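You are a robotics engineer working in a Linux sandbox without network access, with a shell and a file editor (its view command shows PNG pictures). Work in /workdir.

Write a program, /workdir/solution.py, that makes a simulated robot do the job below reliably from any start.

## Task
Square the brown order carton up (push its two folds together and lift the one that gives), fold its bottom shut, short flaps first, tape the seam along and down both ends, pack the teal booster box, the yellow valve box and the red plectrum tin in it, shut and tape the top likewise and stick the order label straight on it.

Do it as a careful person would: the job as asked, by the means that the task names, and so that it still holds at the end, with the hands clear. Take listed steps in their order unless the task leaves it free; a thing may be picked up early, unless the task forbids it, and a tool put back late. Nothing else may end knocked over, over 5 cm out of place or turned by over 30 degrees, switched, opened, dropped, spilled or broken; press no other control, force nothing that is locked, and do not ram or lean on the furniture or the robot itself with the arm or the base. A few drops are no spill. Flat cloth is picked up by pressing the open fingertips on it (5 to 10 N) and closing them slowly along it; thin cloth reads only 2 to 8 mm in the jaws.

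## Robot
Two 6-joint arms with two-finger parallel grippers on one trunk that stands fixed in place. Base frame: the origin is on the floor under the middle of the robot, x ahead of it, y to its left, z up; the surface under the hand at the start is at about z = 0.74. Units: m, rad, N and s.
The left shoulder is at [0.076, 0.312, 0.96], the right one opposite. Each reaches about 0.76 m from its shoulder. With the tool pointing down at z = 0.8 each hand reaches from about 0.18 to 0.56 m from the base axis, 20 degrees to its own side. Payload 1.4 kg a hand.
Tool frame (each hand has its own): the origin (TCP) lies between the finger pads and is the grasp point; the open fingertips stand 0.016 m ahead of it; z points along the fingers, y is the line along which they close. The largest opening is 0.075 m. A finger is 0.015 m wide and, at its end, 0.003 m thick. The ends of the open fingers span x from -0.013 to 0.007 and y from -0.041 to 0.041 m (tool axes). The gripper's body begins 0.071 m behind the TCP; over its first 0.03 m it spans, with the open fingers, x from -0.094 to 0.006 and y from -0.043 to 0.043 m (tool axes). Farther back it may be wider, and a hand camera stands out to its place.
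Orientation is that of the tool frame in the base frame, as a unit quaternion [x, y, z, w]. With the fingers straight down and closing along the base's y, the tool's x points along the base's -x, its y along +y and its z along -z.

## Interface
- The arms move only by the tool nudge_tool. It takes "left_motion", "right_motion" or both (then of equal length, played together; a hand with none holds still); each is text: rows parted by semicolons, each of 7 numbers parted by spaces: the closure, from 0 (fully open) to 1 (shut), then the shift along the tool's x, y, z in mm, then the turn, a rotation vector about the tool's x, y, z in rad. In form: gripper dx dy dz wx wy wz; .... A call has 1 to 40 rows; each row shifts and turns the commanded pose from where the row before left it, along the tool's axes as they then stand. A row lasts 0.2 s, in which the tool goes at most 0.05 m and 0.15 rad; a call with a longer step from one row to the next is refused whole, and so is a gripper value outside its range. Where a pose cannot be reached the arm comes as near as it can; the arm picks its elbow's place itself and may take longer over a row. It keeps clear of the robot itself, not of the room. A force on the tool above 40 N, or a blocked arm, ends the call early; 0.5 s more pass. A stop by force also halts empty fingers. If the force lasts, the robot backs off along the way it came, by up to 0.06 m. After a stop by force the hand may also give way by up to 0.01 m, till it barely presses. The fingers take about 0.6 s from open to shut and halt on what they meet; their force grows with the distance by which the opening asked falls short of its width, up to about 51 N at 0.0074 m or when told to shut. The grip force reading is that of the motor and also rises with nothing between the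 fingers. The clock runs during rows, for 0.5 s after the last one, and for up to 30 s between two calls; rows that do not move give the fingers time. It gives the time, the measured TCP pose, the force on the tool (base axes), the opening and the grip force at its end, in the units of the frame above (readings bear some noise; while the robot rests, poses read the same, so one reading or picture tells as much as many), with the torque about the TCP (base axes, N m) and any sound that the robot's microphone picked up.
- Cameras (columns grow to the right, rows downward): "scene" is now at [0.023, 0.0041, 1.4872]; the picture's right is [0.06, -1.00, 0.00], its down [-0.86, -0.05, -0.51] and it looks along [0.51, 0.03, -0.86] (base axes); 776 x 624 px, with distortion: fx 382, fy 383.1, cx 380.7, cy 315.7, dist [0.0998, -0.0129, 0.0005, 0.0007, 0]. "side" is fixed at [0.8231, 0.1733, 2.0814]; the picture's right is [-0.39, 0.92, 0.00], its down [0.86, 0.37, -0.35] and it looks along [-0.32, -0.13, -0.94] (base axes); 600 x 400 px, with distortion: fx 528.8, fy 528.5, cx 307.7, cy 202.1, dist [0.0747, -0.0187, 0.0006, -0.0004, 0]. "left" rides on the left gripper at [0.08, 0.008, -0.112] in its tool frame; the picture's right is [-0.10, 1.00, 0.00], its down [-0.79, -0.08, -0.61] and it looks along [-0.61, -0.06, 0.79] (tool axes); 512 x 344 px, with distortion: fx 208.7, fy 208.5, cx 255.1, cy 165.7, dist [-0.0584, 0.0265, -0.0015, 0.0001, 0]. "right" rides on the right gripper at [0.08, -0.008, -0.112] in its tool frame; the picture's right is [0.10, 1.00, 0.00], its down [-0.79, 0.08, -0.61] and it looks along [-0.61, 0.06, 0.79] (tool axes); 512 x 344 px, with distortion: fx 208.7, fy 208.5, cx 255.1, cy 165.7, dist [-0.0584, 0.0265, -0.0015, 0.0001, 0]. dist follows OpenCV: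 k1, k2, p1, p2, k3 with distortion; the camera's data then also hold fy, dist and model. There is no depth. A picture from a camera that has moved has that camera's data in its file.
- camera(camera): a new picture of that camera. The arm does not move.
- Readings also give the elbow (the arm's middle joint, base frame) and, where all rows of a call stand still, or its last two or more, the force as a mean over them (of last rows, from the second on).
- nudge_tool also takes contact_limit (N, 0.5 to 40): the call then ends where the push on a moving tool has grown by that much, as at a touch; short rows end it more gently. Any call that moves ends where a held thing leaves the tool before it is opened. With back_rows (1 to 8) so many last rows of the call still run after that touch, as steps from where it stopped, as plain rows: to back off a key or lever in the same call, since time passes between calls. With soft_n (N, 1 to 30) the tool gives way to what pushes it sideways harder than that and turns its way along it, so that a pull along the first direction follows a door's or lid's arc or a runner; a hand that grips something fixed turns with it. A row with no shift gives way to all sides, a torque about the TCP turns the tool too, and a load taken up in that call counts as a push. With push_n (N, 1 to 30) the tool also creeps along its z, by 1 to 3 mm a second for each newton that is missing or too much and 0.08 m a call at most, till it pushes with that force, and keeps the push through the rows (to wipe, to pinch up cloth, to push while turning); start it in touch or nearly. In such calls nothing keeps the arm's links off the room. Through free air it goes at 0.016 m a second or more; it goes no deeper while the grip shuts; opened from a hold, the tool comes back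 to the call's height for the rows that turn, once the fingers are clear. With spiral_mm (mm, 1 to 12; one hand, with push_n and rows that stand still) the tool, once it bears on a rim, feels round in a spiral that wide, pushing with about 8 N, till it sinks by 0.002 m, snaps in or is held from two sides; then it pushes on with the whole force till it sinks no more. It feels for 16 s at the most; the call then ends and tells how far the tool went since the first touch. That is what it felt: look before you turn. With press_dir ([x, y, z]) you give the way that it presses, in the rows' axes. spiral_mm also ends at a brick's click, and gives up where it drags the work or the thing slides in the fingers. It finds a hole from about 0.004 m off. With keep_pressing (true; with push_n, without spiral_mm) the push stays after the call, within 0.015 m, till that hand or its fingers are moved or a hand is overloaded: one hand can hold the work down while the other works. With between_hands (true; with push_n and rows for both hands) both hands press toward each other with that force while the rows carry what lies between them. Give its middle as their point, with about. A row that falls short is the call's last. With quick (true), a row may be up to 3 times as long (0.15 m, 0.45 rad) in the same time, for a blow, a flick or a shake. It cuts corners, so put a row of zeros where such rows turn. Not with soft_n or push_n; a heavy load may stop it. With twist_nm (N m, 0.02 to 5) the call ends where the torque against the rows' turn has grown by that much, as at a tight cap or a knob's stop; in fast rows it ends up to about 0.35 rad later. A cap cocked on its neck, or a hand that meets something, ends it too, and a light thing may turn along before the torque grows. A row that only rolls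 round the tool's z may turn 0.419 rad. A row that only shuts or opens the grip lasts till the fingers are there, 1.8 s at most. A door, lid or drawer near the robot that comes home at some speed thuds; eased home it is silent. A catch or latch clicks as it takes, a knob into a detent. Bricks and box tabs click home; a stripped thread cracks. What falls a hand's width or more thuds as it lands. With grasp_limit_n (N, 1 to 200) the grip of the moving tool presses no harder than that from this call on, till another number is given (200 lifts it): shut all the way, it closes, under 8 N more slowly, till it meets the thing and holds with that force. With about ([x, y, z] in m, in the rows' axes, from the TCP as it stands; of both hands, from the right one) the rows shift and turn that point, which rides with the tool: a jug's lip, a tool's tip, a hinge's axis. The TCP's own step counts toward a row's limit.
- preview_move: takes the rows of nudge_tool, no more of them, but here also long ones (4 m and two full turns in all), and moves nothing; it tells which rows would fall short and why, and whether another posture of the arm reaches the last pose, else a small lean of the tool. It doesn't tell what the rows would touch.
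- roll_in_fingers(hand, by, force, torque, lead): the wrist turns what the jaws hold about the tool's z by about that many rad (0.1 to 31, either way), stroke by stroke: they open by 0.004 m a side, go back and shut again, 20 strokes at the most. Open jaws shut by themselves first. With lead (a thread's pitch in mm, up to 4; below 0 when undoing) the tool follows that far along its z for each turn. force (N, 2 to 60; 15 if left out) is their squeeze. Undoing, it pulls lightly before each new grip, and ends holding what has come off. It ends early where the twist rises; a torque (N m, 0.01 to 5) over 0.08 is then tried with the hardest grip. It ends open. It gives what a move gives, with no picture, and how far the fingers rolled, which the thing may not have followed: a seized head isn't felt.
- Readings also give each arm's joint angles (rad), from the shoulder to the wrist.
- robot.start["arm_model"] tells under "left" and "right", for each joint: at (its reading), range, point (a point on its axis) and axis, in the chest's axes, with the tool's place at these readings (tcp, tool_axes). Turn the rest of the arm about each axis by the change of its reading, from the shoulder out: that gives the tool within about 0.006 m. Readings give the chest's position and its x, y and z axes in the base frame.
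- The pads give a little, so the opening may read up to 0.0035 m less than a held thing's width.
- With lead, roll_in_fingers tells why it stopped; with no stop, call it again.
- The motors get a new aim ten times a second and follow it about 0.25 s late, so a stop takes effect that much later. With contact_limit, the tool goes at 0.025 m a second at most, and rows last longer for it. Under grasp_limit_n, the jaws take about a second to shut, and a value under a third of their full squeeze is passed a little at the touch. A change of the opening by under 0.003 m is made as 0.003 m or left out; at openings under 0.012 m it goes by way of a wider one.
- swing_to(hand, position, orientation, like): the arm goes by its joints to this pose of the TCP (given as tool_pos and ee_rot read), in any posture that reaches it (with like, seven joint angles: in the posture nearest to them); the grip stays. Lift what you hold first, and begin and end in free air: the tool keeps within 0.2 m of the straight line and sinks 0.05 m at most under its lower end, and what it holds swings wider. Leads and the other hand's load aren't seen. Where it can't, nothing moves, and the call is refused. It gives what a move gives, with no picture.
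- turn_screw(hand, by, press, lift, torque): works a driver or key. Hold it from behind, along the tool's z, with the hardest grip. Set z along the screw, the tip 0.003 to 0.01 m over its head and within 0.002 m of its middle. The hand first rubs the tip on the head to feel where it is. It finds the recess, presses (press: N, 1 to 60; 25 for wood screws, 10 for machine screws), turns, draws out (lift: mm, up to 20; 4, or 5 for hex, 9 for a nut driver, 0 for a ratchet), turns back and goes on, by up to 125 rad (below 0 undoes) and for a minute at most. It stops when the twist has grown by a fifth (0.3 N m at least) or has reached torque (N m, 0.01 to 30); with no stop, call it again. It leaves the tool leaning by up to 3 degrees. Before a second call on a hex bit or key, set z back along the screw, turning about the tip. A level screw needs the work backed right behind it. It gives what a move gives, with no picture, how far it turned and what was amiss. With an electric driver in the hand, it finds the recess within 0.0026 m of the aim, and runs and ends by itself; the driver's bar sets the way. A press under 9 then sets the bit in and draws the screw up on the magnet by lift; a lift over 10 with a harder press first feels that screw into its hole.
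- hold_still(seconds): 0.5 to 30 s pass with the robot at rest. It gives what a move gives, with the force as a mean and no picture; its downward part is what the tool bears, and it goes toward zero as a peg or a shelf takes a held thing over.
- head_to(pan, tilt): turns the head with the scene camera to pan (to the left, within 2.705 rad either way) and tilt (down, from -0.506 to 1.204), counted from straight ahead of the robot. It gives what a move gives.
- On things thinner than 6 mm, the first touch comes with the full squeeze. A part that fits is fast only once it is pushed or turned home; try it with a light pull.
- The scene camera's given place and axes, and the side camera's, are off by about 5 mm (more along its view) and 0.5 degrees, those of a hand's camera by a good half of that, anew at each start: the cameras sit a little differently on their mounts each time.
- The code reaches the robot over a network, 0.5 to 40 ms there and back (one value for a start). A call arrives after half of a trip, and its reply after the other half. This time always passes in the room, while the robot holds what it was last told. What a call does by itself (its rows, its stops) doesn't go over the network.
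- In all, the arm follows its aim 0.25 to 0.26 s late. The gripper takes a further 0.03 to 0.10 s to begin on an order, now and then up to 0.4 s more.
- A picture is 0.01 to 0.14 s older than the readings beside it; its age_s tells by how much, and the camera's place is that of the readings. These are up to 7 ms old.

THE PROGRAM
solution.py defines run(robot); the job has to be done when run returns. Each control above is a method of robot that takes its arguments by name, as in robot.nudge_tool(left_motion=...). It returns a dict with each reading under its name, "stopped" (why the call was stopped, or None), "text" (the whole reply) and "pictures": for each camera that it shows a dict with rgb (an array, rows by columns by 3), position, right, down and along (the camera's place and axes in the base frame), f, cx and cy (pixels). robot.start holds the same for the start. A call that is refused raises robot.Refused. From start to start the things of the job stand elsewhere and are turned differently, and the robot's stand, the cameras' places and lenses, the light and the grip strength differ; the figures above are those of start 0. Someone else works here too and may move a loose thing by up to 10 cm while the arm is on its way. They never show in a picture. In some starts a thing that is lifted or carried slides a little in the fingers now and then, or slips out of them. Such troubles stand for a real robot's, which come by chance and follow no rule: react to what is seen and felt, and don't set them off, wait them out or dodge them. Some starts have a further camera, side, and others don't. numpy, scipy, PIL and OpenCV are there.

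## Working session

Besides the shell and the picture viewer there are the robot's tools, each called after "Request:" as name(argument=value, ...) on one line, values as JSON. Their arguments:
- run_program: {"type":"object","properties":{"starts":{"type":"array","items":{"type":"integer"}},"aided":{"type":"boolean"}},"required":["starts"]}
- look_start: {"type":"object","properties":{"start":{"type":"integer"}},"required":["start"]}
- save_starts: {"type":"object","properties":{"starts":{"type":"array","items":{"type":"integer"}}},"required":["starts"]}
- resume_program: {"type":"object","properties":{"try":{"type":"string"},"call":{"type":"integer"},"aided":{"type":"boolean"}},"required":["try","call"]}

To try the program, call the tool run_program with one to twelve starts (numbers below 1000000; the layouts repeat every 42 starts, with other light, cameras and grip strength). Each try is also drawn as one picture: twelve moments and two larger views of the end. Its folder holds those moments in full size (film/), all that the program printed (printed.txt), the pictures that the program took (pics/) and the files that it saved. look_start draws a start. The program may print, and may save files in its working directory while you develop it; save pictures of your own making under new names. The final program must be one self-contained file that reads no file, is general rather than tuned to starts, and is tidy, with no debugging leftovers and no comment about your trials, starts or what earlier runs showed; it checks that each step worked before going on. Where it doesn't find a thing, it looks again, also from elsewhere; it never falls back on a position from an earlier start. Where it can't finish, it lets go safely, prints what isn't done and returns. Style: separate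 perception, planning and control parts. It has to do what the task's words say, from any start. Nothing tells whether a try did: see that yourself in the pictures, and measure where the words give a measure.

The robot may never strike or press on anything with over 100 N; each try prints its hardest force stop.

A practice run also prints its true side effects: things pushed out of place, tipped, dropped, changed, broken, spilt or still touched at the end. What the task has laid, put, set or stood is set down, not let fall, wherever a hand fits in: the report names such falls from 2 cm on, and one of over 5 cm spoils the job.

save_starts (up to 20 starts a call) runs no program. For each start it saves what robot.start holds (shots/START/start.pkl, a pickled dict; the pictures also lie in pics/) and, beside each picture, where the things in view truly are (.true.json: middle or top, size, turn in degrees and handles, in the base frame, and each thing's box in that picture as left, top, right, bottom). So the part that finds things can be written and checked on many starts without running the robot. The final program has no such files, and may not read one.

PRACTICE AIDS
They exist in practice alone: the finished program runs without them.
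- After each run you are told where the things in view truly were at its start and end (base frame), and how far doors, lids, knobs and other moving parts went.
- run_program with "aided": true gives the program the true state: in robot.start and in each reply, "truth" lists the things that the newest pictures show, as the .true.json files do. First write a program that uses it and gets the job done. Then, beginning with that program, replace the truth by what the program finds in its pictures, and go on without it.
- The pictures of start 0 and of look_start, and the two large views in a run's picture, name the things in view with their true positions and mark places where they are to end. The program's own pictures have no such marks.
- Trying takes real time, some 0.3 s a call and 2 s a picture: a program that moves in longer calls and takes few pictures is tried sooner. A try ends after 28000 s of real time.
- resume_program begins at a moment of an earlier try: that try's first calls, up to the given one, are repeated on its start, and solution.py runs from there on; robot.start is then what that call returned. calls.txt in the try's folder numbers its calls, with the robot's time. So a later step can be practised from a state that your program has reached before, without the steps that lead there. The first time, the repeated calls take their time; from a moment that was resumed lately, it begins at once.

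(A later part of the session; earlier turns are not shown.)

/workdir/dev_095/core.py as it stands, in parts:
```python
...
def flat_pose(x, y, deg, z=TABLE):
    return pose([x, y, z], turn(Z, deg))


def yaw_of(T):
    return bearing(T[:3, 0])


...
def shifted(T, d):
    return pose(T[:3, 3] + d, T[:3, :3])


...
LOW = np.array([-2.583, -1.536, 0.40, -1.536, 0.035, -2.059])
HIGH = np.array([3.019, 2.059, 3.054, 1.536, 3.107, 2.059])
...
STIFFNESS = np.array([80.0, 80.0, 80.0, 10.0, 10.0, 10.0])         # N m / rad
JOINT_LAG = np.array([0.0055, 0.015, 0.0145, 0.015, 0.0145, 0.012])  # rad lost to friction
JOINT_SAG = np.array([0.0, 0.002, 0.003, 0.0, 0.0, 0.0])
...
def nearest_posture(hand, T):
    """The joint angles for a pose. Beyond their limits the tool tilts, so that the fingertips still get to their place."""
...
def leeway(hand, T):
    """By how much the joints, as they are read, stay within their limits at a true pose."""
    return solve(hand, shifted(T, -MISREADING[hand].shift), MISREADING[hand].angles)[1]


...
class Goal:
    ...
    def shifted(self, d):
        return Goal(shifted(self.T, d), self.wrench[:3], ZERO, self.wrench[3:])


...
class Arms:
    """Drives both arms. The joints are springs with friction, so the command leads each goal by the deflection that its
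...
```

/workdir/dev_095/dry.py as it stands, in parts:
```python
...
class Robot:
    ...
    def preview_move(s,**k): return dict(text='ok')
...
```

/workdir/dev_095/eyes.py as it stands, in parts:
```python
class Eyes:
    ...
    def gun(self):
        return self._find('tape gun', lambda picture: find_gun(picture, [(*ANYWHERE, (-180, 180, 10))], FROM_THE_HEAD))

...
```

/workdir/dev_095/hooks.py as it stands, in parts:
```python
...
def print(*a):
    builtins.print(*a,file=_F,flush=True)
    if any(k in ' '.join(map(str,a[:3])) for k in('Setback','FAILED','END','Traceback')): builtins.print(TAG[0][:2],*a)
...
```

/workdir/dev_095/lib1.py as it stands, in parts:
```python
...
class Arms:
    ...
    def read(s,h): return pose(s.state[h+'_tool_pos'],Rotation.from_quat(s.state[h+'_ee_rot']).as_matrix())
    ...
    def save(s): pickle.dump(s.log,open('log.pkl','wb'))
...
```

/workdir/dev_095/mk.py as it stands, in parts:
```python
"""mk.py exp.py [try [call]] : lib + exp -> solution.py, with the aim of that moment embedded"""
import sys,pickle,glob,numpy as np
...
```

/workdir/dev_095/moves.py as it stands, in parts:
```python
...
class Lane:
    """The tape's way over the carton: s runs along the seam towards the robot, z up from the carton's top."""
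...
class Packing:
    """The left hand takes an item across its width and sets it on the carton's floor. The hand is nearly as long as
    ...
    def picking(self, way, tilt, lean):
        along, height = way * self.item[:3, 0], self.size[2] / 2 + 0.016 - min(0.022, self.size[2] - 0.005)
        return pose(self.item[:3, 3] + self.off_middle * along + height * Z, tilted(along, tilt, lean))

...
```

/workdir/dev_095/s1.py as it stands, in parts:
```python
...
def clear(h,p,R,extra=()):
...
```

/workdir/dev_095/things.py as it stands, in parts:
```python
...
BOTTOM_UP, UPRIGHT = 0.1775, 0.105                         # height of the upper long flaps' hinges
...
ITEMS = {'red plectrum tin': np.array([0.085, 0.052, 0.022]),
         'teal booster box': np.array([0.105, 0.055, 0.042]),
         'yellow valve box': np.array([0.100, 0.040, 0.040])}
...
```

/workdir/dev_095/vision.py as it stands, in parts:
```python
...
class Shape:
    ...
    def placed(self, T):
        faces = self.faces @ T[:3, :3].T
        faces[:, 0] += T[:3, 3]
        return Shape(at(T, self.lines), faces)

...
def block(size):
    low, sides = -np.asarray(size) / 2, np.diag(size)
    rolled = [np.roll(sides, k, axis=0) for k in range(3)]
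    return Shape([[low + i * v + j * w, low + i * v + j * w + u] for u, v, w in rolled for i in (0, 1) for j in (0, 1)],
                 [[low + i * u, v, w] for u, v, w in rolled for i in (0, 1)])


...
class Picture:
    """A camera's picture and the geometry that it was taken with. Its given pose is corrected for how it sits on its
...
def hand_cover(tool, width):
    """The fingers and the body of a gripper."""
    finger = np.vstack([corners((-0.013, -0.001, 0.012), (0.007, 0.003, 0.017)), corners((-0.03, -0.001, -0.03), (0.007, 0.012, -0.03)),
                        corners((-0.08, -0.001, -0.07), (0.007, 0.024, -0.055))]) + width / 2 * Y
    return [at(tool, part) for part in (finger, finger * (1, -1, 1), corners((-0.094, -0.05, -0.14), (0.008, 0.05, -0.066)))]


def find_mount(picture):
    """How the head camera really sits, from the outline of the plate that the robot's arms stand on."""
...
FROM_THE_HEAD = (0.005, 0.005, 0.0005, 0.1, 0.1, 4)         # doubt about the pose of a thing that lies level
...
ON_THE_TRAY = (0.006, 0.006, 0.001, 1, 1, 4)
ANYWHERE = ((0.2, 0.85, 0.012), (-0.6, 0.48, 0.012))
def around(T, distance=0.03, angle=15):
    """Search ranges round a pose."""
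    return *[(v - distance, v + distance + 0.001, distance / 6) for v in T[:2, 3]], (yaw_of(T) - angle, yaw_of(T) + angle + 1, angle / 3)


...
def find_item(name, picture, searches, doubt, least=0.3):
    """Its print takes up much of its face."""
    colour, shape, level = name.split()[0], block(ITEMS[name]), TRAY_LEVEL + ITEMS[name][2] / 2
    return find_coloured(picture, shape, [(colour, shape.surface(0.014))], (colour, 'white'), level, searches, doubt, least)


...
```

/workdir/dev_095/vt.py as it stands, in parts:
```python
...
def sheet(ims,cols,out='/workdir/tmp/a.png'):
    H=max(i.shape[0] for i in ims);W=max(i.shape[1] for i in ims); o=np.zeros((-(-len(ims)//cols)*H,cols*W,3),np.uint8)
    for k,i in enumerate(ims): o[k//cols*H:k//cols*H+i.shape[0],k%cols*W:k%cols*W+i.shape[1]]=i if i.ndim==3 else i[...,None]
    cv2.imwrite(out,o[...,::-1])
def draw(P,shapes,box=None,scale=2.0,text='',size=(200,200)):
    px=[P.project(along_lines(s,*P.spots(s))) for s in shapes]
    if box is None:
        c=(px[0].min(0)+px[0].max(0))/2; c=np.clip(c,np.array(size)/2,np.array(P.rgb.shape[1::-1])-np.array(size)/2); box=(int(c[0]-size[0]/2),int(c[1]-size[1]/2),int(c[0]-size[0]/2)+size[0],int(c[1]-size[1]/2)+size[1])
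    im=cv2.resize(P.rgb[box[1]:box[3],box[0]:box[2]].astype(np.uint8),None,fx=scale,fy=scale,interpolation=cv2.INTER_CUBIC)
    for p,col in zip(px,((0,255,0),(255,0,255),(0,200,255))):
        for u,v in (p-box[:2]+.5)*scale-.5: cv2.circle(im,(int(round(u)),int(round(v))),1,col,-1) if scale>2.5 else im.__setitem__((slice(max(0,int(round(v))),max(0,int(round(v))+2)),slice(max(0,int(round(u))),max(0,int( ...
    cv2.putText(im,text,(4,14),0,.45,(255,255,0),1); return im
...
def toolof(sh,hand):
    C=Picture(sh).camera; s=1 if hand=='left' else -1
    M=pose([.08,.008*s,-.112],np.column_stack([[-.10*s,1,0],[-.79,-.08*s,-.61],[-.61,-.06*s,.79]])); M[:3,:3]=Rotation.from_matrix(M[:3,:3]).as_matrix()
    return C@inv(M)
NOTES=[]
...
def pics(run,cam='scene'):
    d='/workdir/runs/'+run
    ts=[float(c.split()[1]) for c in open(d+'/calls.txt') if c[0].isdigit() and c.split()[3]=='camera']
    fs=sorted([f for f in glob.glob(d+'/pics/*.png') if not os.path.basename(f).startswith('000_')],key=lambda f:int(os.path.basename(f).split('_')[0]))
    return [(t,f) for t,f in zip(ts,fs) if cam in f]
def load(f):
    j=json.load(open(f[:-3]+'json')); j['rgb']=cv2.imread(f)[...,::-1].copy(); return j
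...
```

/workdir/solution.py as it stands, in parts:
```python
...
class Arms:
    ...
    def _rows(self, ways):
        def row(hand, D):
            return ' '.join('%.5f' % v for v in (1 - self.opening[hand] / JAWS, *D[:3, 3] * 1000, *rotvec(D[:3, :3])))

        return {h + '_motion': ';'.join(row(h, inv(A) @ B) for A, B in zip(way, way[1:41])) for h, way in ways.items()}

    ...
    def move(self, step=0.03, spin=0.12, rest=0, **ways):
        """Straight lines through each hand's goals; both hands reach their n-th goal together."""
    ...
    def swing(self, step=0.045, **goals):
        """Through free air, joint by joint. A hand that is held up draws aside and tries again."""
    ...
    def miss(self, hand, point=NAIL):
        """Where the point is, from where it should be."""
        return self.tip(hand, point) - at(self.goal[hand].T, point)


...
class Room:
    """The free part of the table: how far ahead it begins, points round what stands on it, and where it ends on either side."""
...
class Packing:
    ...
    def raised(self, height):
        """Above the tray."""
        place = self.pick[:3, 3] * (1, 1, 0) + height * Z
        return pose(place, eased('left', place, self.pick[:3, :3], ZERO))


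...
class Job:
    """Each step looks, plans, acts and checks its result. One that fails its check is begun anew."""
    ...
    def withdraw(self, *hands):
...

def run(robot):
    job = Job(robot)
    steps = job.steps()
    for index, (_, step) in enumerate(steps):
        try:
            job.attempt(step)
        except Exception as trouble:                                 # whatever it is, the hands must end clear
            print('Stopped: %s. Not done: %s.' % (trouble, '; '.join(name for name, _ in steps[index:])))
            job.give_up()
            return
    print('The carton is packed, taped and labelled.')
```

```bash
cd /workdir && cat > tmp/t47.py <<'E'
exec(open('/workdir/dev/vt.py').read())
exec(open('/workdir/dev/eyes.py').read().split('class Eyes')[0])
ims=[]; name='teal booster box'
for run,t0,true in (('095_start1025',1100,(0.244,0.318,-94)),('095_start1034',590,(0.329,0.279,-69))):
    S=pics(run); M=find_mount(Picture(load(S[0][1])))
    L=[p for p in pics(run,'left') if p[0]>t0][:2]
    for t,f in L:
        ts,fs=[p for p in S if p[0]<t][-1]; P=Picture(load(fs),M); NOTES.clear()
        H=find_item(name,P,[(*ANYWHERE,(-90,90,15))],FROM_THE_HEAD); print(run,ts,'head',H[:3,3],round(yaw_of(H),1),NOTES,'true',true)
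        ims.append(draw(P,[block(ITEMS[name]).placed(H)],size=(170,114),scale=3))
        sh=load(f); P=Picture(sh,cover=hand_cover(toolof(sh,'left'),0.075)); print('  tool',toolof(sh,'left')[:3,3],toolof(sh,'left')[:3,2])
        for least in (-0.2,-0.55):
            NOTES.clear()
            try:
                T=find_item(name,P,[around(H,0.018,9),around(H,0.12,45)],ON_THE_TRAY,least=least); T=find_item(name,P,[around(T,0.018,9)],ON_THE_TRAY,least=least)
                print('  hand',least,T[:3,3],round(yaw_of(T),1),[round(float(n[0]),2) for n in NOTES])
            except Failed: print('  fail',least,NOTES)
        ims.append(draw(P,[block(ITEMS[name]).placed(T),block(ITEMS[name]).placed(H)],box=(0,0,512,344),scale=1))
sheet([ims[i] for i in (0,1,3,4,5,7)],3)
E
python3 tmp/t47.py; grep -n "^ANYWHERE" dev/*.py; python3 - <<'E'
L=[l.split() for l in open('runs/095_start1032/calls.txt') if l[0].isdigit()]
print([(l[0],l[1],l[3][:5]) for l in L if 440<float(l[1])<500 and l[3]!='preview_move'])
E
sed -n '/^class Arms/,/def jaws/p' dev/core.py
```

```text
095_start1025 1122.1 head [0.244 0.32  0.765] -94.4 [(np.float32(0.8458022),)] true (0.244, 0.318, -94)
  tool [0.243 0.285 0.845] [ 0.049  0.041 -0.998]
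  hand -0.2 [0.252 0.316 0.767] -96.3 [0.84, 0.84, 0.84]
  hand -0.55 [0.252 0.316 0.767] -96.3 [0.84, 0.84, 0.84]
095_start1025 1157.7 head [0.245 0.32  0.765] -94.3 [(np.float32(0.8451439),)] true (0.244, 0.318, -94)
  tool [0.242 0.283 0.844] [ 0.045  0.033 -0.998]
  hand -0.2 [0.251 0.315 0.766] -96.2 [0.87, 0.87, 0.87]
  hand -0.55 [0.251 0.315 0.766] -96.2 [0.87, 0.87, 0.87]
095_start1034 606.7 head [0.331 0.28  0.765] -69.5 [(np.float32(0.83417445),)] true (0.329, 0.279, -69)
  tool [0.319 0.303 0.843] [-0.017 -0.024 -1.   ]
  hand -0.2 [0.343 0.244 0.763] -71.4 [0.29, 0.35, 0.3]
  hand -0.55 [0.343 0.244 0.763] -71.4 [0.29, 0.35, 0.3]
095_start1034 634.1 head [0.331 0.28  0.765] -69.7 [(np.float32(0.8768527),)] true (0.329, 0.279, -69)
  tool [0.319 0.303 0.843] [-0.019 -0.025 -1.   ]
  hand -0.2 [0.342 0.243 0.765] -69.1 [0.29, 0.38, 0.37]
  hand -0.55 [0.342 0.243 0.765] -69.1 [0.29, 0.38, 0.37]
dev/vision.py:455:ANYWHERE = ((0.2, 0.85, 0.012), (-0.6, 0.48, 0.012))
[('287', '440.1', 'camer'), ('289', '444.1', 'nudge'), ('290', '444.1', 'camer'), ('292', '446.3', 'nudge'), ('294', '447.6', 'nudge'), ('296', '448.8', 'nudge'), ('298', '451.4', 'nudge'), ('300', '452.7', 'nudge'), ('302', '453.6', 'nudge'), ('304', '454.6', 'nudge'), ('306', '455.9', 'nudge'), ('308', '459.5', 'nudge'), ('309', '459.5', 'camer'), ('310', '461.1', 'camer'), ('311', '466.2', 'camer'), ('313', '472.4', 'nudge'), ('314', '472.4', 'camer'), ('316', '474.7', 'nudge'), ('318', '476.1', 'nudge'), ('320', '479.0', 'nudge'), ('322', '486.0', 'nudge'), ('324', '487.9', 'nudge'), ('326', '488.6', 'nudge'), ('328', '490.1', 'nudge'), ('330', '494.3', 'nudge')]
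class Arms:
    """Drives both arms. The joints are springs with friction, so the command leads each goal by the deflection that its
    force, the load in the hand and the friction will cause. Goals are true poses; aims are as the robot reads them."""

    def __init__(self, robot):
        self.robot, self.state = robot, robot.start
        MISREADING.update({h: Misreading(h) for h in HANDS})
        self.aim, self.goal, self.slack, self.trim = {}, {}, {}, {}
        self.opening = {h: JAWS for h in HANDS}
        self.load = dict.fromkeys(HANDS, NO_LOAD)
        self.sounds, self.crossed, self.unsure = [], False, set()
        for hand in HANDS:
            self._take_over(hand)

    def _take_over(self, hand):
        """The robot has made the measured pose its command. A load has since drawn the arm down from there."""
        q, (weight, centre) = self.joints(hand), self.load[hand]
        sag = jacobian(hand, q, centre)[2] * weight / STIFFNESS
        self.aim[hand] = forward(hand, q + sag - np.clip(sag, -JOINT_LAG, JOINT_LAG)) @ inv(forward(hand, q)) @ self.reading(hand)
        self.goal[hand], self.slack[hand], self.trim[hand] = Goal(self.pose(hand)), np.zeros(6), np.zeros(6)

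    def correct(self, hand, misreading):
        MISREADING[hand] = misreading
        self.goal[hand] = Goal(self.pose(hand))

    def reading(self, hand):
        return pose(self.state[hand + '_tool_pos'], Rotation.from_quat(self.state[hand + '_ee_rot']).as_matrix())

    def joints(self, hand):
        return solve(hand, self.reading(hand))[0]

    def pose(self, hand):
        return MISREADING[hand].true(self.reading(hand))

    def _posture(self, hand, goal):
        return nearest_posture(hand, MISREADING[hand].reading(goal.T))

    def tip(self, hand, point=NAIL):
        return at(self.pose(hand), point)

    def width(self, hand):
        return self.state[hand + '_width']

    def _lead(self, hand, q, wrench):
        """The command that holds the joints at these angles."""
        weight, centre = self.load[hand]
        torque = jacobian(hand, q).T @ wrench + jacobian(hand, q, centre)[2] * weight
        q = q + torque / STIFFNESS + JOINT_LAG * self.slack[hand] - JOINT_SAG + self.trim[hand]
        return forward(hand, np.clip(q, LOW + 0.02, HIGH - 0.02))

    def _command(self, hand, goal):
        q, before = self._posture(hand, goal), self._posture(hand, self.goal[hand])
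        self.goal[hand] = goal
        self.slack[hand] = np.clip(self.slack[hand] + (q - before) / 0.004, -1, 1)
        return self._lead(hand, q, goal.wrench)

    def _rows(self, ways):
        def row(hand, D):
            return ' '.join('%.5f' % v for v in (1 - self.opening[hand] / JAWS, *D[:3, 3] * 1000, *rotvec(D[:3, :3])))

        return {h + '_motion': ';'.join(row(h, inv(A) @ B) for A, B in zip(way, way[1:41])) for h, way in ways.items()}

    def _halt_where_short(self, ways):
        """The robot would silently change a command that it cannot follow, so a hand stops just before such a row."""
        halted = set()
        for _ in ways:
            text = self.robot.preview_move(**self._rows(ways))['text']
            found = re.findall(r'(left|right) hand would fall short: row (\d+)', text)
            self.crossed |= 'the other arm' in text
            short = [(int(row), hand) for hand, row in found if hand in ways and hand not in halted]
            if not short:
                break
            row, hand = min(short)
            ways[hand][row:] = [ways[hand][row - 1]] * len(ways[hand][row:])
            halted.add(hand)
        return bool(halted)

    def _play(self, paths, **options):
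        """Sends goals, one a row. False if some were out of reach."""
        ways, halted, self.crossed = {h: [self.aim[h]] for h in paths}, False, False
        for goals in zip(*paths.values()):
            aims = {h: self._command(h, g) for h, g in zip(paths, goals)}
            n = max(steps_between(way[-1], aims[h], 0.048, 0.145) for h, way in ways.items())
            for h, way in ways.items():
                way += [blend(way[-1], aims[h], (i + 1) / n) for i in range(n)]
        while any(len(way) > 1 for way in ways.values()):
            halted |= self._halt_where_short(ways)
            self.state = self.robot.nudge_tool(**self._rows(ways), **options)
            self.sounds += re.findall(r'rip|snap|thud', ''.join(re.findall(r'heard:.*', self.state['text'])))
            if self.state['stopped']:
                for h in HANDS:
                    self._take_over(h)
                self.unsure.update(h for h in HANDS if self.load[h][0])
                raise Failed(self.state['stopped'])
            ways = {h: way[min(40, len(way) - 1):] for h, way in ways.items()}
            self.aim.update({h: way[0] for h, way in ways.items()})
        return not halted

    def move(self, step=0.03, spin=0.12, rest=0, **ways):
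        """Straight lines through each hand's goals; both hands reach their n-th goal together."""
        given = {h: [Goal.of(g) for g in (way if isinstance(way, list) else [way])] for h, way in ways.items()}
        paths = {h: [self.goal[h]] for h in given}
        for k in range(max(map(len, given.values()))):
            legs = {h: (paths[h][-1], w[min(k, len(w) - 1)]) for h, w in given.items()}
            n = max(max(steps_between(a.T, b.T, step, spin), int(np.ceil(np.linalg.norm((a.wrench - b.wrench)[:3]) / 3)))
                    for a, b in legs.values())
            for h, (a, b) in legs.items():
                paths[h] += [a.towards(b, (i + 1) / n) for i in range(n)]
        return self._play({h: p[1:] + p[-1:] * rest for h, p in paths.items()})

    def both(self, stages, **options):
        return self.move(**{h: [stage[h] for stage in stages] for h in HANDS}, **options)

    def _by_joints(self, step, goals):
        ends = {h: (nearest_posture(h, self.goal[h].T), nearest_posture(h, g.T)) for h, g in goals.items()}
        n = 1 + int(max(np.abs(b - a).max() for a, b in ends.values()) / 0.09)
        ways = {h: [forward(h, a + (b - a) * i / n) for i in range(1, n)] + [goals[h]] for h, (a, b) in ends.items()}
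        return self.move(step=step, spin=0.14, rest=1, **ways)

    def swing(self, step=0.045, **goals):
        """Through free air, joint by joint. A hand that is held up draws aside and tries again."""
        goals = {h: Goal.of(g) for h, g in goals.items()}
        for last in (False, True):
            if self._by_joints(step, goals):
                return True
            late = [h for h, g in goals.items() if not near(self.pose(h), g.T, 0.03, 10)]
            if last or not late:
                break
            self.goal.update({h: Goal(self.pose(h)) for h in late})
            self.shift(**{h: (0, -0.08 * side(h) * self.crossed, 0.06) for h in late})
        for hand in late * (not self.crossed):
            self._swing_by_robot(hand, goals[hand].T)
        return all(near(self.pose(h), g.T, 0.03, 10) for h, g in goals.items())

    def _swing_by_robot(self, hand, T):
        """Lets the robot find the way where it would not follow the rows."""
        end = MISREADING[hand].reading(T)
        try:
            self.state = self.robot.swing_to(hand=hand, position=list(end[:3, 3]),
                                             orientation=list(Rotation.from_matrix(end[:3, :3]).as_quat()))
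        except self.robot.Refused:
            return
        self._take_over(hand)
        self.unsure.add(hand)
        if not self.state['stopped']:
            self.find_aim(hand)
            self.move(rest=1, **{hand: T})

    def find_aim(self, hand):
        """In free air the command can be told from where the joints stand."""
        self.aim[hand] = self._lead(hand, self.joints(hand), np.zeros(6))

    def shift(self, step=0.03, **offsets):
        """Moves on from the last goals, without their forces."""
        return self.move(step=step, **{h: shifted(self.goal[h].T, d) for h, d in offsets.items()})

    def jaws(self, rest=1, squeeze=200, **openings):
```

View /workdir/tmp/a.png

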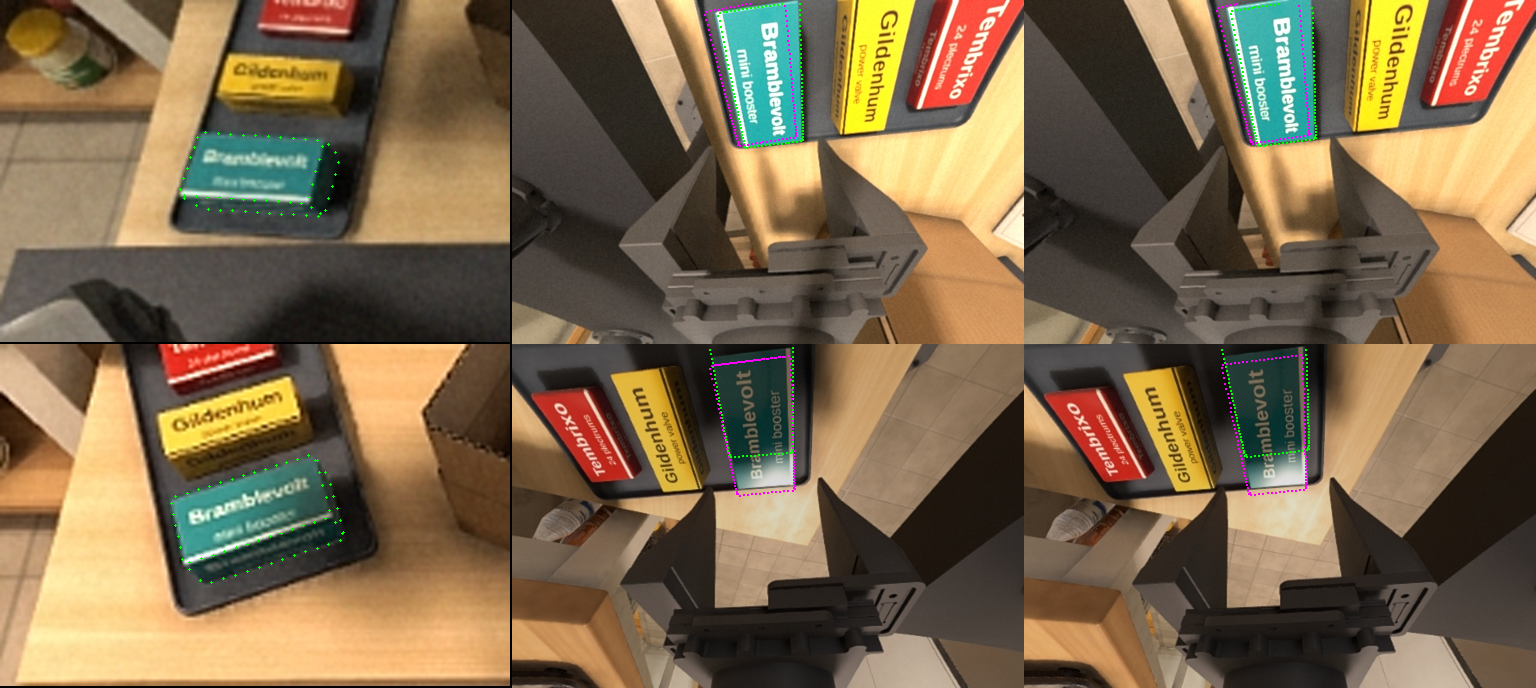

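```bash
cd /workdir && ls -d runs/*_start24 runs/*_start17; for d in $(ls -d runs/*_start24 | tail -2); do echo $d; grep -n -i "misread\|blocked\|reach\|spot" $d/detail.txt | cut -c1-230 | head -14; done
cat > tmp/t48.py <<'E'
exec(open('/workdir/dev/vt.py').read())
def say(*a): print(*a)
exec(open('/workdir/dev/eyes.py').read());exec(open('/workdir/dev/plan.py').read()); exec(open('/workdir/dev/moves.py').read())
st=pickle.load(open(glob.glob('/workdir/shots/*/start.pkl')[0],'rb'))
class R: start=st
Arms(R); print(LOW,HIGH,STIFFNESS,JOINT_LAG,JOINT_SAG)
item=flat_pose(0.244,0.32,-94.4,0.765); p=Packing('teal booster box',item,flat_pose(0.395,0.009,-24),(1,0,0))
for m in ((1,0,0),(1,3,3),(-1,0,0),(1,0,9),(1,12,0)):
    T=p.picking(*m); print(m,T[:3,3],nearest_posture('left',T),nearest_posture('left',shifted(T,0.06*Z)),round(leeway('left',T),2))
lane=Lane(flat_pose(0.418,-0.029,-31),BOTTOM_UP); T=lane.gun(-0.16,0.03,20,aside=0.12).T; print('gun',T[:3,3],nearest_posture('right',T))
for t,f in [x for x in pics('095_start1032','right') if 460<x[0]<490]: T=toolof(load(f),'right'); print(t,T[:3,3],nearest_posture('right',T))
L=[l.split() for l in open('runs/095_start1025/calls.txt') if l[0].isdigit()]
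print([(l[0],l[1],l[3][:4]) for l in L if 1118<float(l[1])<1142])
E
python3 tmp/t48.py; sed -n '/def take_gun/,/def feel_top/p' dev/steps.py | head -60; grep -n "class Misreading" -A32 dev/core.py
```

```text
runs/080_start17
runs/082_start17
runs/083_start17
runs/084_start17
runs/085_start17
runs/086_start24
runs/087_start24
runs/088_start24
runs/089_start24
runs/088_start24
11:  ! 455.6 stopped in row 29 (right hand): the arm was blocked; the commanded pose is now the measured one
12:FAILED swung stopped in row 29 (right hand): the arm was blocked; the commanded pose is now the measured one
23:  ! 497.0 stopped in row 29 (right hand): the arm was blocked; the commanded pose is now the measured one
24:FAILED swung stopped in row 29 (right hand): the arm was blocked; the commanded pose is now the measured one
34:  ! 539.5 stopped in row 29 (right hand): the arm was blocked; the commanded pose is now the measured one
35:FAILED swung stopped in row 29 (right hand): the arm was blocked; the commanded pose is now the measured one
46:  ! 582.5 stopped in row 30 (right hand): the arm was blocked; the commanded pose is now the measured one
47:FAILED swung stopped in row 30 (right hand): the arm was blocked; the commanded pose is now the measured one
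runs/089_start24
10:  ! 454.2 stopped in row 29 (right hand): the arm was blocked; the commanded pose is now the measured one
11:  ! 459.8 stopped in row 7 (right hand): the arm was blocked; the commanded pose is now the measured one
12:   RETRY 459.8 stopped in row 7 (right hand): the arm was blocked; the commanded pose is now the measured one
13:  ! 461.6 stopped in row 4 (right hand): the arm was blocked; the commanded pose is now the measured one
22:  ! 535.8 stopped in row 29 (right hand): the arm was blocked; the commanded pose is now the measured one
24:  ! 541.1 stopped in row 7 (right hand): the arm was blocked; the commanded pose is now the measured one
25:   RETRY 541.1 stopped in row 7 (right hand): the arm was blocked; the commanded pose is now the measured one
32:  ! 596.6 stopped in row 29 (right hand): the arm was blocked; the commanded pose is now the measured one
33:  ! 602.2 stopped in row 7 (right hand): the arm was blocked; the commanded pose is now the measured one
34:   RETRY 602.2 stopped in row 7 (right hand): the arm was blocked; the commanded pose is now the measured one
41:  ! 656.9 stopped in row 29 (right hand): the arm was blocked; the commanded pose is now the measured one
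42:  ! 662.2 stopped in row 7 (right hand): the arm was blocked; the commanded pose is now the measured one
43:   RETRY 662.2 stopped in row 7 (right hand): the arm was blocked; the commanded pose is now the measured one
50:  ! 717.0 stopped in row 29 (right hand): the arm was blocked; the commanded pose is now the measured one
[-2.583 -1.536  0.4   -1.536  0.035 -2.059] [3.019 2.059 3.054 1.536 3.107 2.059] [80. 80. 80. 10. 10. 10.] [0.005 0.015 0.015 0.015 0.015 0.012] [0.    0.002 0.003 0.    0.    0.   ]
(1, 0, 0) [0.242 0.292 0.78 ] [ 0.282  0.063  2.686  0.393  1.571 -1.365] [ 0.282 -0.167  2.567  0.742  1.571 -1.365] 0.37
(1, 3, 3) [0.242 0.292 0.78 ] [ 0.244  0.001  2.74   0.341  1.528 -1.404] [ 0.244 -0.238  2.612  0.707  1.528 -1.404] 0.31
(-1, 0, 0) [0.246 0.348 0.78 ] [-0.451  0.145  2.588  0.408  1.571  1.043] [-0.451 -0.065  2.48   0.727  1.571  1.043] 0.47
(1, 0, 9) [0.242 0.292 0.78 ] [ 0.316 -0.061  2.829  0.221  1.608 -1.335] [ 0.316 -0.33   2.694  0.625  1.608 -1.335] 0.23
(1, 12, 0) [0.242 0.292 0.78 ] [ 0.09   0.022  2.693  0.424  1.361 -1.557] [ 0.09  -0.201  2.567  0.772  1.361 -1.557] 0.36
gun [ 0.462 -0.195  1.149] [-0.027 -0.142  1.802  0.325  0.648 -0.698]
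472.4 [ 0.476 -0.5    0.876] [-0.615  0.543  1.64   0.714  1.361  1.78 ]
[('934', '1118.3', 'came'), ('935', '1122.1', 'came'), ('936', '1123.9', 'prev'), ('937', '1131.0', 'nudg'), ('938', '1131.0', 'prev'), ('939', '1132.9', 'nudg'), ('940', '1132.9', 'came'), ('941', '1133.2', 'prev'), ('942', '1135.1', 'nudg'), ('943', '1135.1', 'prev'), ('944', '1136.5', 'nudg'), ('945', '1136.5', 'prev'), ('946', '1138.0', 'nudg'), ('947', '1138.1', 'prev'), ('948', '1140.8', 'nudg'), ('949', '1140.8', 'prev'), ('950', '1141.5', 'nudg'), ('951', '1141.7', 'prev')]
    def take_gun(self, grip):
        arms = self.arms
        check(near(self.eyes.gun(), self.gun, 0.015, 7), 'the tape gun was moved')
        arms.opening['right'] = 0.06
        arms.swing(right=shifted(self.gun @ grip, 0.09 * Z))
        seen = self.eyes.gun_at_hand(self.gun)
        check(near(seen, self.gun, 0.035, 15), 'the tape gun was moved')
        arms.move(right=[shifted(seen @ grip, 0.04 * Z), seen @ grip], step=0.02, rest=1)
        arms.jaws(right=0, rest=2)
        say('width', arms.width('right'))
        check(0.018 < arms.width('right') < 0.028, 'the hand missed the tape gun')
        self.gun_grip, arms.load['right'] = grip, (GUN_WEIGHT, at(inv(grip), GUN_BALANCE))

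    def lay_gun(self, target):
        arms, tool = self.arms, target @ self.gun_grip
        arms.move(right=shifted(tool, 0.025 * Z), step=0.02, spin=0.08)
        arms.move(right=tool, step=0.008)
        self.gun, self.gun_grip, arms.load['right'] = target, None, NO_LOAD
        arms.move(right=tool, rest=1)
        arms.jaws(right=0.06)
        arms.shift(right=0.1 * Z)
        self.withdraw('right')
        self.gun = self.eyes.gun()

    def move_gun(self, target):
        self.take_gun(plan_carrying(self.room, self.gun, target))
        self.arms.move(right=shifted(self.arms.goal['right'].T, 0.025 * Z), step=0.015)
        self.lay_gun(target)

    def park_gun(self):
        self.arms.swing(right=shifted(self.parking @ self.gun_grip, self.level * Z), step=0.025)
        self.lay_gun(self.parking)

    def put_gun_back(self):
        self.gun = self.eyes.gun()
        self.move_gun(self.gun_home)
        check(near(self.gun, self.gun_home, 0.03, 15), 'the tape gun is not back in its place')

    def roll(self, lane, *stages):
        """Moves the roller on, steers it back towards the seam, and tells its s and z."""
        self.arms.move(right=[lane.gun(*stage) for stage in stages], step=0.008, spin=0.05, rest=1)
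        s, z, aside = lane.roller(self.arms.pose('right'))
        lane.drift = np.clip(lane.drift + 0.5 * aside, -0.015, 0.015)
        gpeek('%.3f %.3f' % stages[-1][:2], lane)
        check(abs(s - stages[-1][0]) < 0.04, 'the tape gun is stuck')
        return s, z

    def tape_far_end(self, lane):
        """Up the wall and over the rim. The roller must not leave the card for long, so it feels its way over."""
        start = 0.009 - lane.tail                                    # the roller sinks as it is pressed on
        lane.sag = start - self.roll(lane, (-lane.WALL - 0.025, 0.0, 3), (-lane.WALL - 0.025, start, 3))[1]
        s, _ = self.roll(lane, (-lane.WALL - 0.015, start, 3), (-lane.WALL, start, 2, 2), (-lane.WALL, start, 2, 6))
        lane.ahead, lane.sag = s + lane.WALL - 6 * lane.FLEX, 0.0
        say('ahead', lane.ahead)
        self.roll(lane, (-lane.WALL, 0.02 - lane.tail, 2, 6, 1))
        self.arms.sounds.clear()
        self.roll(lane, (-lane.WALL, -0.014, 2, 5, 1))
        for z in np.arange(-0.004, 0.045, 0.003):
            s, height = self.roll(lane, (-lane.WALL + np.clip(0.6 * z, 0, 0.01), z, 2, 1.6))
            if s > -END + 0.007:
222:class Misreading:
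223-    """How an arm's readings are off: by an angle in each joint, and by a shift. In the arm's usual posture the two
224-    nearly cancel at the TCP. The numbers are the six angles in degrees, and what is left there."""
225-    USUAL = np.array([0.0, 0.45, 1.8, 0.9, 1.57, 0.0])
226-    DOUBT = (0.7, 0.5, 0.7, 2.5, 1.8, 2.5, 0.005, 0.004, 0.004)
227-
228-    def __init__(self, hand, numbers=np.zeros(9)):
229-        self.hand, self.angles = hand, np.radians(numbers[:6])
230-        self.shift = numbers[6:9] - jacobian(hand, self.USUAL)[:3] @ self.angles
231-
232-    def _bent(self, T, angles):
233-        q = solve(self.hand, T)[0]
234-        return forward(self.hand, q + angles) @ inv(forward(self.hand, q)) @ T
235-
236-    def true(self, reading):
237-        return shifted(self._bent(reading, self.angles), self.shift)
238-
239-    def reading(self, T):
240-        return self._bent(shifted(T, -self.shift), -self.angles)
241-
242-
243-MISREADING = {hand: Misreading(hand) for hand in HANDS}             # measured anew in each run
244-
245-
246-def leeway(hand, T):
247-    """By how much the joints, as they are read, stay within their limits at a true pose."""
248-    return solve(hand, shifted(T, -MISREADING[hand].shift), MISREADING[hand].angles)[1]
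249-
250-
251-def balls_of(T):
252-    """The middles of the balls that make up a hand."""
253-    return at(T, HAND_BALLS[:, :3])
254-
```

```bash
cd /workdir && ls runs/095_start1032/film runs/095_start1025/film | tr '\n' ' '; python3 - <<'E'
from PIL import Image
import glob
fs=sorted(glob.glob('runs/095_start1032/film/*.png'))[2:8]+sorted(glob.glob('runs/095_start1025/film/*.png'))[8:10]
s=Image.new('RGB',(1600,640))
for i,f in enumerate(fs):
    m=Image.open(f); w,h=m.size; s.paste(m.crop((w*.15,h*.1,w*.85,h*.8)).resize((400,320)),((i%4)*400,(i//4)*320))
s.save('tmp/b.png')
E
```

```text
runs/095_start1025/film: 00_0s.png 01_587s.png 02_811s.png 03_1008s.png 04_1110s.png 05_1188s.png 06_1221s.png 07_1261s.png 08_1296s.png 09_1362s.png 10_1396s.png 11_1417s.png  runs/095_start1032/film: 00_0s.png 01_130s.png 02_319s.png 03_423s.png 04_551s.png 05_628s.png 06_690s.png 07_786s.png 08_850s.png 09_861s.png 10_913s.png 11_935s.png 
```

View /workdir/tmp/b.png

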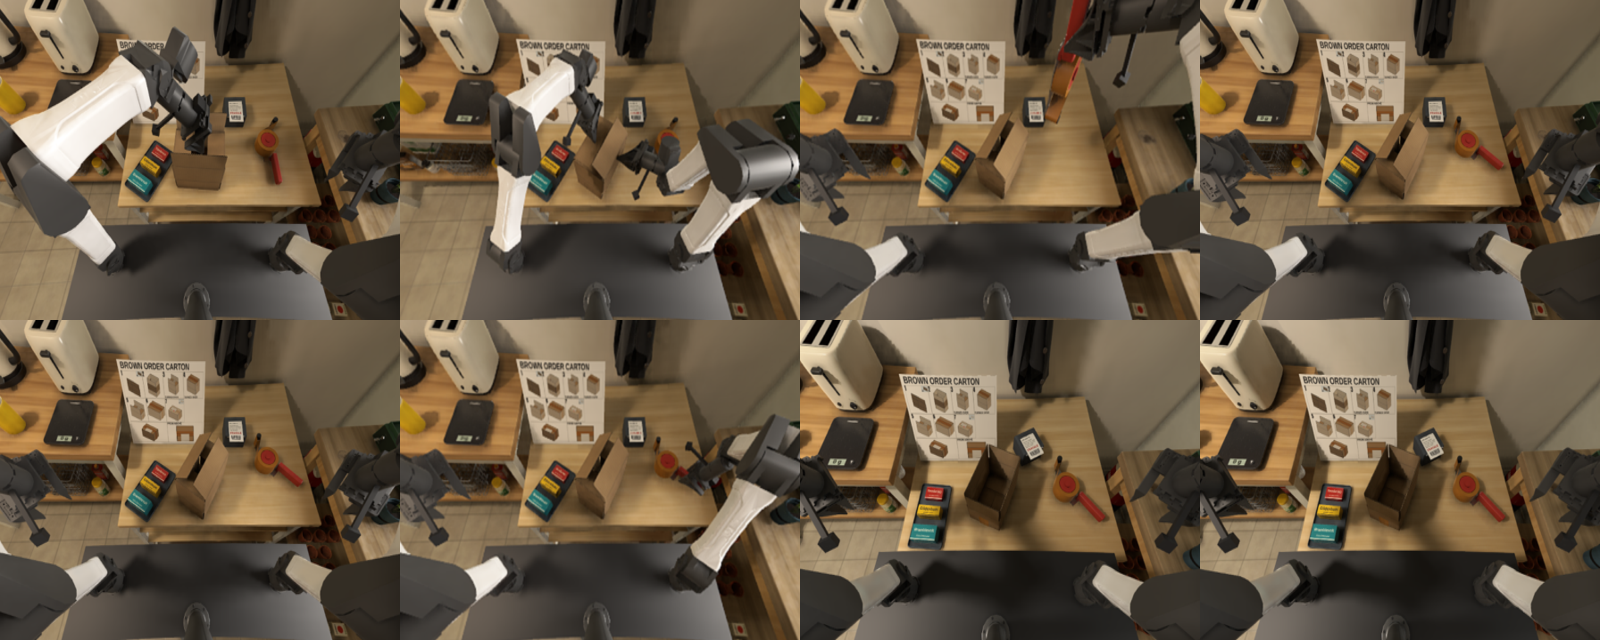

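```bash
cd /workdir && python3 - <<'E'
s=open('tmp/final_095.py').read()
s=s[:s.index('def run(robot)')]+'''
def run(robot):
    job=Job(robot); arms=job.arms; job.withdraw()
    item=flat_pose(0.244,0.32,-94.4,0.765); p=Packing('teal booster box',item,flat_pose(0.395,0.009,-24),(1,0,0))
    arms.swing(left=p.raised(Room.FURNITURE+0.03)); arms.move(left=shifted(p.pick,0.06*Z),step=0.02,rest=1)
    print('miss',arms.miss('left'))
    for dx in (0,0.02,0.04):
      p.item=shifted(item,dx*X)
      for m in ((1,0,0),(1,0,-6),(1,0,-12),(1,0,-18),(1,0,9),(1,12,0),(1,-12,0),(1,24,0)):
        T=p.picking(*m); way=[arms.aim['left']]+[shifted(T,z*Z) for z in (0.06,0.05,0.04,0.03,0.02,0.01,0,-0.01)]
        t=robot.preview_move(**arms._rows({'left':way}))['text']
        print(dx,m,np.round(T[:3,2],2),nearest_posture('left',T).round(2)[:3],re.findall(r'fall short: (.{0,110})',t)[:1])
'''
open('solution.py','w').write(s)
E
```

```text
(no output)
```

Request:
run_program(starts=[1025], aided=true)

```text
start 1025: the program ran to its end; ended at 14 s after 30 calls; force stops 0; side effects: none; picture: runs/096_start1025/film.png
truly, at the start (base frame, m): brown order carton middle [0.381, 0.087, 0.742], turned -98.0 degrees; teal booster box middle [0.244, 0.318, 0.765], turned -94.0 degrees; brown order carton inside top [0.337, 0.093, 0.818], turned -98.0 degrees; yellow valve box middle [0.327, 0.313, 0.764], turned -94.0 degrees; red plectrum tin middle [0.409, 0.308, 0.755], turned -94.0 degrees; order label middle [0.598, -0.185, 0.815], turned -65.0 degrees; brown order carton back bottom flap middle [0.272, -0.049, 0.751], turned to 0.0 degrees (shut 90.0, open 0.0); order tray middle [0.326, 0.313, 0.746], turned -94.0 degrees; brown order carton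 back wall middle [0.36, -0.061, 0.751], turned to 178.0 degrees (shut 90.0, open 0.0); brown order carton front bottom flap middle [0.293, 0.099, 0.742], turned to 0.0 degrees (shut 90.0, open 0.0); brown order carton left bottom flap middle [0.301, 0.133, 0.748], turned to 0.0 degrees (shut 90.0, open 0.0); brown order carton left wall middle [0.386, 0.122, 0.748], turned to 2.0 degrees (shut 90.0, open 0.0); brown order carton back top flap middle [0.448, -0.074, 0.751], turned to 0.0 degrees (shut 90.0, open 0.0); brown order carton left top flap middle [0.47, 0.11, 0.748], turned to 0.0 degrees (shut 90.0, open 0.0); brown order carton front top flap middle [0.469, 0.075, 0.742], turned to 0.0 degrees (shut 90.0, open 0.0); kitchen scale tare button middle [0.444, 0.595, 0.899], slid to -0.0 (shut 0.0, open 0.002)
truly, at the end (base frame, m): brown order carton middle [0.381, 0.087, 0.742], turned -98.0 degrees; teal booster box middle [0.244, 0.318, 0.765], turned -94.0 degrees; brown order carton inside top [0.337, 0.093, 0.818], turned -98.0 degrees; yellow valve box middle [0.327, 0.313, 0.764], turned -94.0 degrees; red plectrum tin middle [0.409, 0.308, 0.755], turned -94.0 degrees; order label middle [0.598, -0.185, 0.815], turned -65.0 degrees; order tray middle [0.326, 0.313, 0.746], turned -94.0 degrees; brown order carton left bottom flap middle [0.301, 0.133, 0.748], turned to 0.0 degrees (shut 90.0, open 0.0); brown order carton front bottom flap middle [0.293, 0.099, 0.742], turned to 0.0 degrees (shut 90.0, open 0.0); brown order carton left wall middle [0.386, 0.122, 0.748], turned to 2.0 degrees (shut 90.0, open 0.0); cress seedling middle [0.15, -0.67, 0.913], turned 80.0 degrees; brown order carton left top flap middle [0.47, 0.11, 0.748], turned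 to 0.0 degrees (shut 90.0, open 0.0); red tape gun middle [0.396, -0.35, 0.769], turned 0.0 degrees; brown order carton front top flap middle [0.469, 0.075, 0.742], turned to 0.0 degrees (shut 90.0, open 0.0); brown order carton back bottom flap middle [0.272, -0.049, 0.751], turned to 0.0 degrees (shut 90.0, open 0.0); kitchen scale tare button middle [0.444, 0.595, 0.899], slid to -0.0 (shut 0.0, open 0.002)
truly, parts that move: brown order carton back bottom flap turns from 90 (shut) to 0 (open) degrees: 0 at the start, 0 to 0 on the way, 0 at the end; brown order carton back wall turns from 90 (shut) to 0 (open) degrees: 178 at the start, 178 to 178 on the way, 178 at the end; brown order carton front bottom flap turns from 90 (shut) to 0 (open) degrees: 0 at the start, 0 to 0 on the way, 0 at the end; brown order carton left bottom flap turns from 90 (shut) to 0 (open) degrees: 0 at the start, 0 to 0 on the way, 0 at the end; brown order carton left wall turns from 90 (shut) to 0 (open) degrees: 2 at the start, 2 to 2 on the way, 2 at the end; brown order carton back top flap turns from 90 (shut) to 0 (open) degrees: 0 at the start, 0 to 0 on the way, 0 at the end; brown order carton left top flap turns from 90 (shut) to 0 (open) degrees: 0 at the start, 0 to 0 on the way, 0 at the end; brown order carton front top flap turns from 90 (shut) to 0 (open) degrees: 0 at the start, 0 to 0 on the way, 0 at the end
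miss [-0.00129364  0.00045962 -0.00122326]
0 (1, 0, 0) [-0. -0. -1.] [0.28 0.06 2.69] []
0 (1, 0, -6) [-0.1   0.01 -0.99] [0.26 0.15 2.59] []
0 (1, 0, -12) [-0.21  0.02 -0.98] [0.25 0.24 2.49] []
0 (1, 0, -18) [-0.31  0.02 -0.95] [0.24 0.33 2.4 ] []
0 (1, 0, 9) [ 0.16 -0.01 -0.99] [ 0.32 -0.06  2.83] ["row 4, 5, 6, 7, 8 (row 4: the arm would meet the robot's body; short by 0.004 m and 0.0 rad; no clear posture "]
0 (1, 12, 0) [-0.02 -0.21 -0.98] [0.09 0.02 2.69] []
0 (1, -12, 0) [ 0.02  0.21 -0.98] [0.45 0.17 2.64] []
0 (1, 24, 0) [-0.03 -0.41 -0.91] [-0.11  0.07  2.66] []
0.02 (1, 0, 0) [-0. -0. -1.] [0.26 0.13 2.61] []
0.02 (1, 0, -6) [-0.1   0.01 -0.99] [0.24 0.21 2.51] []
0.02 (1, 0, -12) [-0.21  0.02 -0.98] [0.23 0.3  2.41] []
0.02 (1, 0, -18) [-0.31  0.02 -0.95] [0.22 0.39 2.31] []
0.02 (1, 0, 9) [ 0.16 -0.01 -0.99] [0.28 0.01 2.76] []
0.02 (1, 12, 0) [-0.02 -0.21 -0.98] [0.08 0.09 2.62] []
0.02 (1, -12, 0) [ 0.02  0.21 -0.98] [0.41 0.23 2.57] []
0.02 (1, 24, 0) [-0.03 -0.41 -0.91] [-0.1   0.13  2.58] []
0.04 (1, 0, 0) [-0. -0. -1.] [0.23 0.19 2.53] []
0.04 (1, 0, -6) [-0.1   0.01 -0.99] [0.22 0.27 2.43] []
0.04 (1, 0, -12) [-0.21  0.02 -0.98] [0.21 0.35 2.33] []
0.04 (1, 0, -18) [-0.31  0.02 -0.95] [0.2  0.44 2.23] []
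0.04 (1, 0, 9) [ 0.16 -0.01 -0.99] [0.25 0.08 2.68] []
0.04 (1, 12, 0) [-0.02 -0.21 -0.98] [0.07 0.16 2.54] []
0.04 (1, -12, 0) [ 0.02  0.21 -0.98] [0.38 0.28 2.49] []
0.04 (1, 24, 0) [-0.03 -0.41 -0.91] [-0.09  0.19  2.5 ] []
```

```bash
cd /workdir && cp tmp/final_095.py solution.py; cat runs/096_start1025/printed.txt | cut -c1-220
```

```text
miss [-0.00129364  0.00045962 -0.00122326]
0 (1, 0, 0) [-0. -0. -1.] [0.28 0.06 2.69] []
0 (1, 0, -6) [-0.1   0.01 -0.99] [0.26 0.15 2.59] []
0 (1, 0, -12) [-0.21  0.02 -0.98] [0.25 0.24 2.49] []
0 (1, 0, -18) [-0.31  0.02 -0.95] [0.24 0.33 2.4 ] []
0 (1, 0, 9) [ 0.16 -0.01 -0.99] [ 0.32 -0.06  2.83] ["row 4, 5, 6, 7, 8 (row 4: the arm would meet the robot's body; short by 0.004 m and 0.0 rad; no clear posture "]
0 (1, 12, 0) [-0.02 -0.21 -0.98] [0.09 0.02 2.69] []
0 (1, -12, 0) [ 0.02  0.21 -0.98] [0.45 0.17 2.64] []
0 (1, 24, 0) [-0.03 -0.41 -0.91] [-0.11  0.07  2.66] []
0.02 (1, 0, 0) [-0. -0. -1.] [0.26 0.13 2.61] []
0.02 (1, 0, -6) [-0.1   0.01 -0.99] [0.24 0.21 2.51] []
0.02 (1, 0, -12) [-0.21  0.02 -0.98] [0.23 0.3  2.41] []
0.02 (1, 0, -18) [-0.31  0.02 -0.95] [0.22 0.39 2.31] []
0.02 (1, 0, 9) [ 0.16 -0.01 -0.99] [0.28 0.01 2.76] []
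0.02 (1, 12, 0) [-0.02 -0.21 -0.98] [0.08 0.09 2.62] []
0.02 (1, -12, 0) [ 0.02  0.21 -0.98] [0.41 0.23 2.57] []
0.02 (1, 24, 0) [-0.03 -0.41 -0.91] [-0.1   0.13  2.58] []
0.04 (1, 0, 0) [-0. -0. -1.] [0.23 0.19 2.53] []
0.04 (1, 0, -6) [-0.1   0.01 -0.99] [0.22 0.27 2.43] []
0.04 (1, 0, -12) [-0.21  0.02 -0.98] [0.21 0.35 2.33] []
0.04 (1, 0, -18) [-0.31  0.02 -0.95] [0.2  0.44 2.23] []
0.04 (1, 0, 9) [ 0.16 -0.01 -0.99] [0.25 0.08 2.68] []
0.04 (1, 12, 0) [-0.02 -0.21 -0.98] [0.07 0.16 2.54] []
0.04 (1, -12, 0) [ 0.02  0.21 -0.98] [0.38 0.28 2.49] []
0.04 (1, 24, 0) [-0.03 -0.41 -0.91] [-0.09  0.19  2.5 ] []
```

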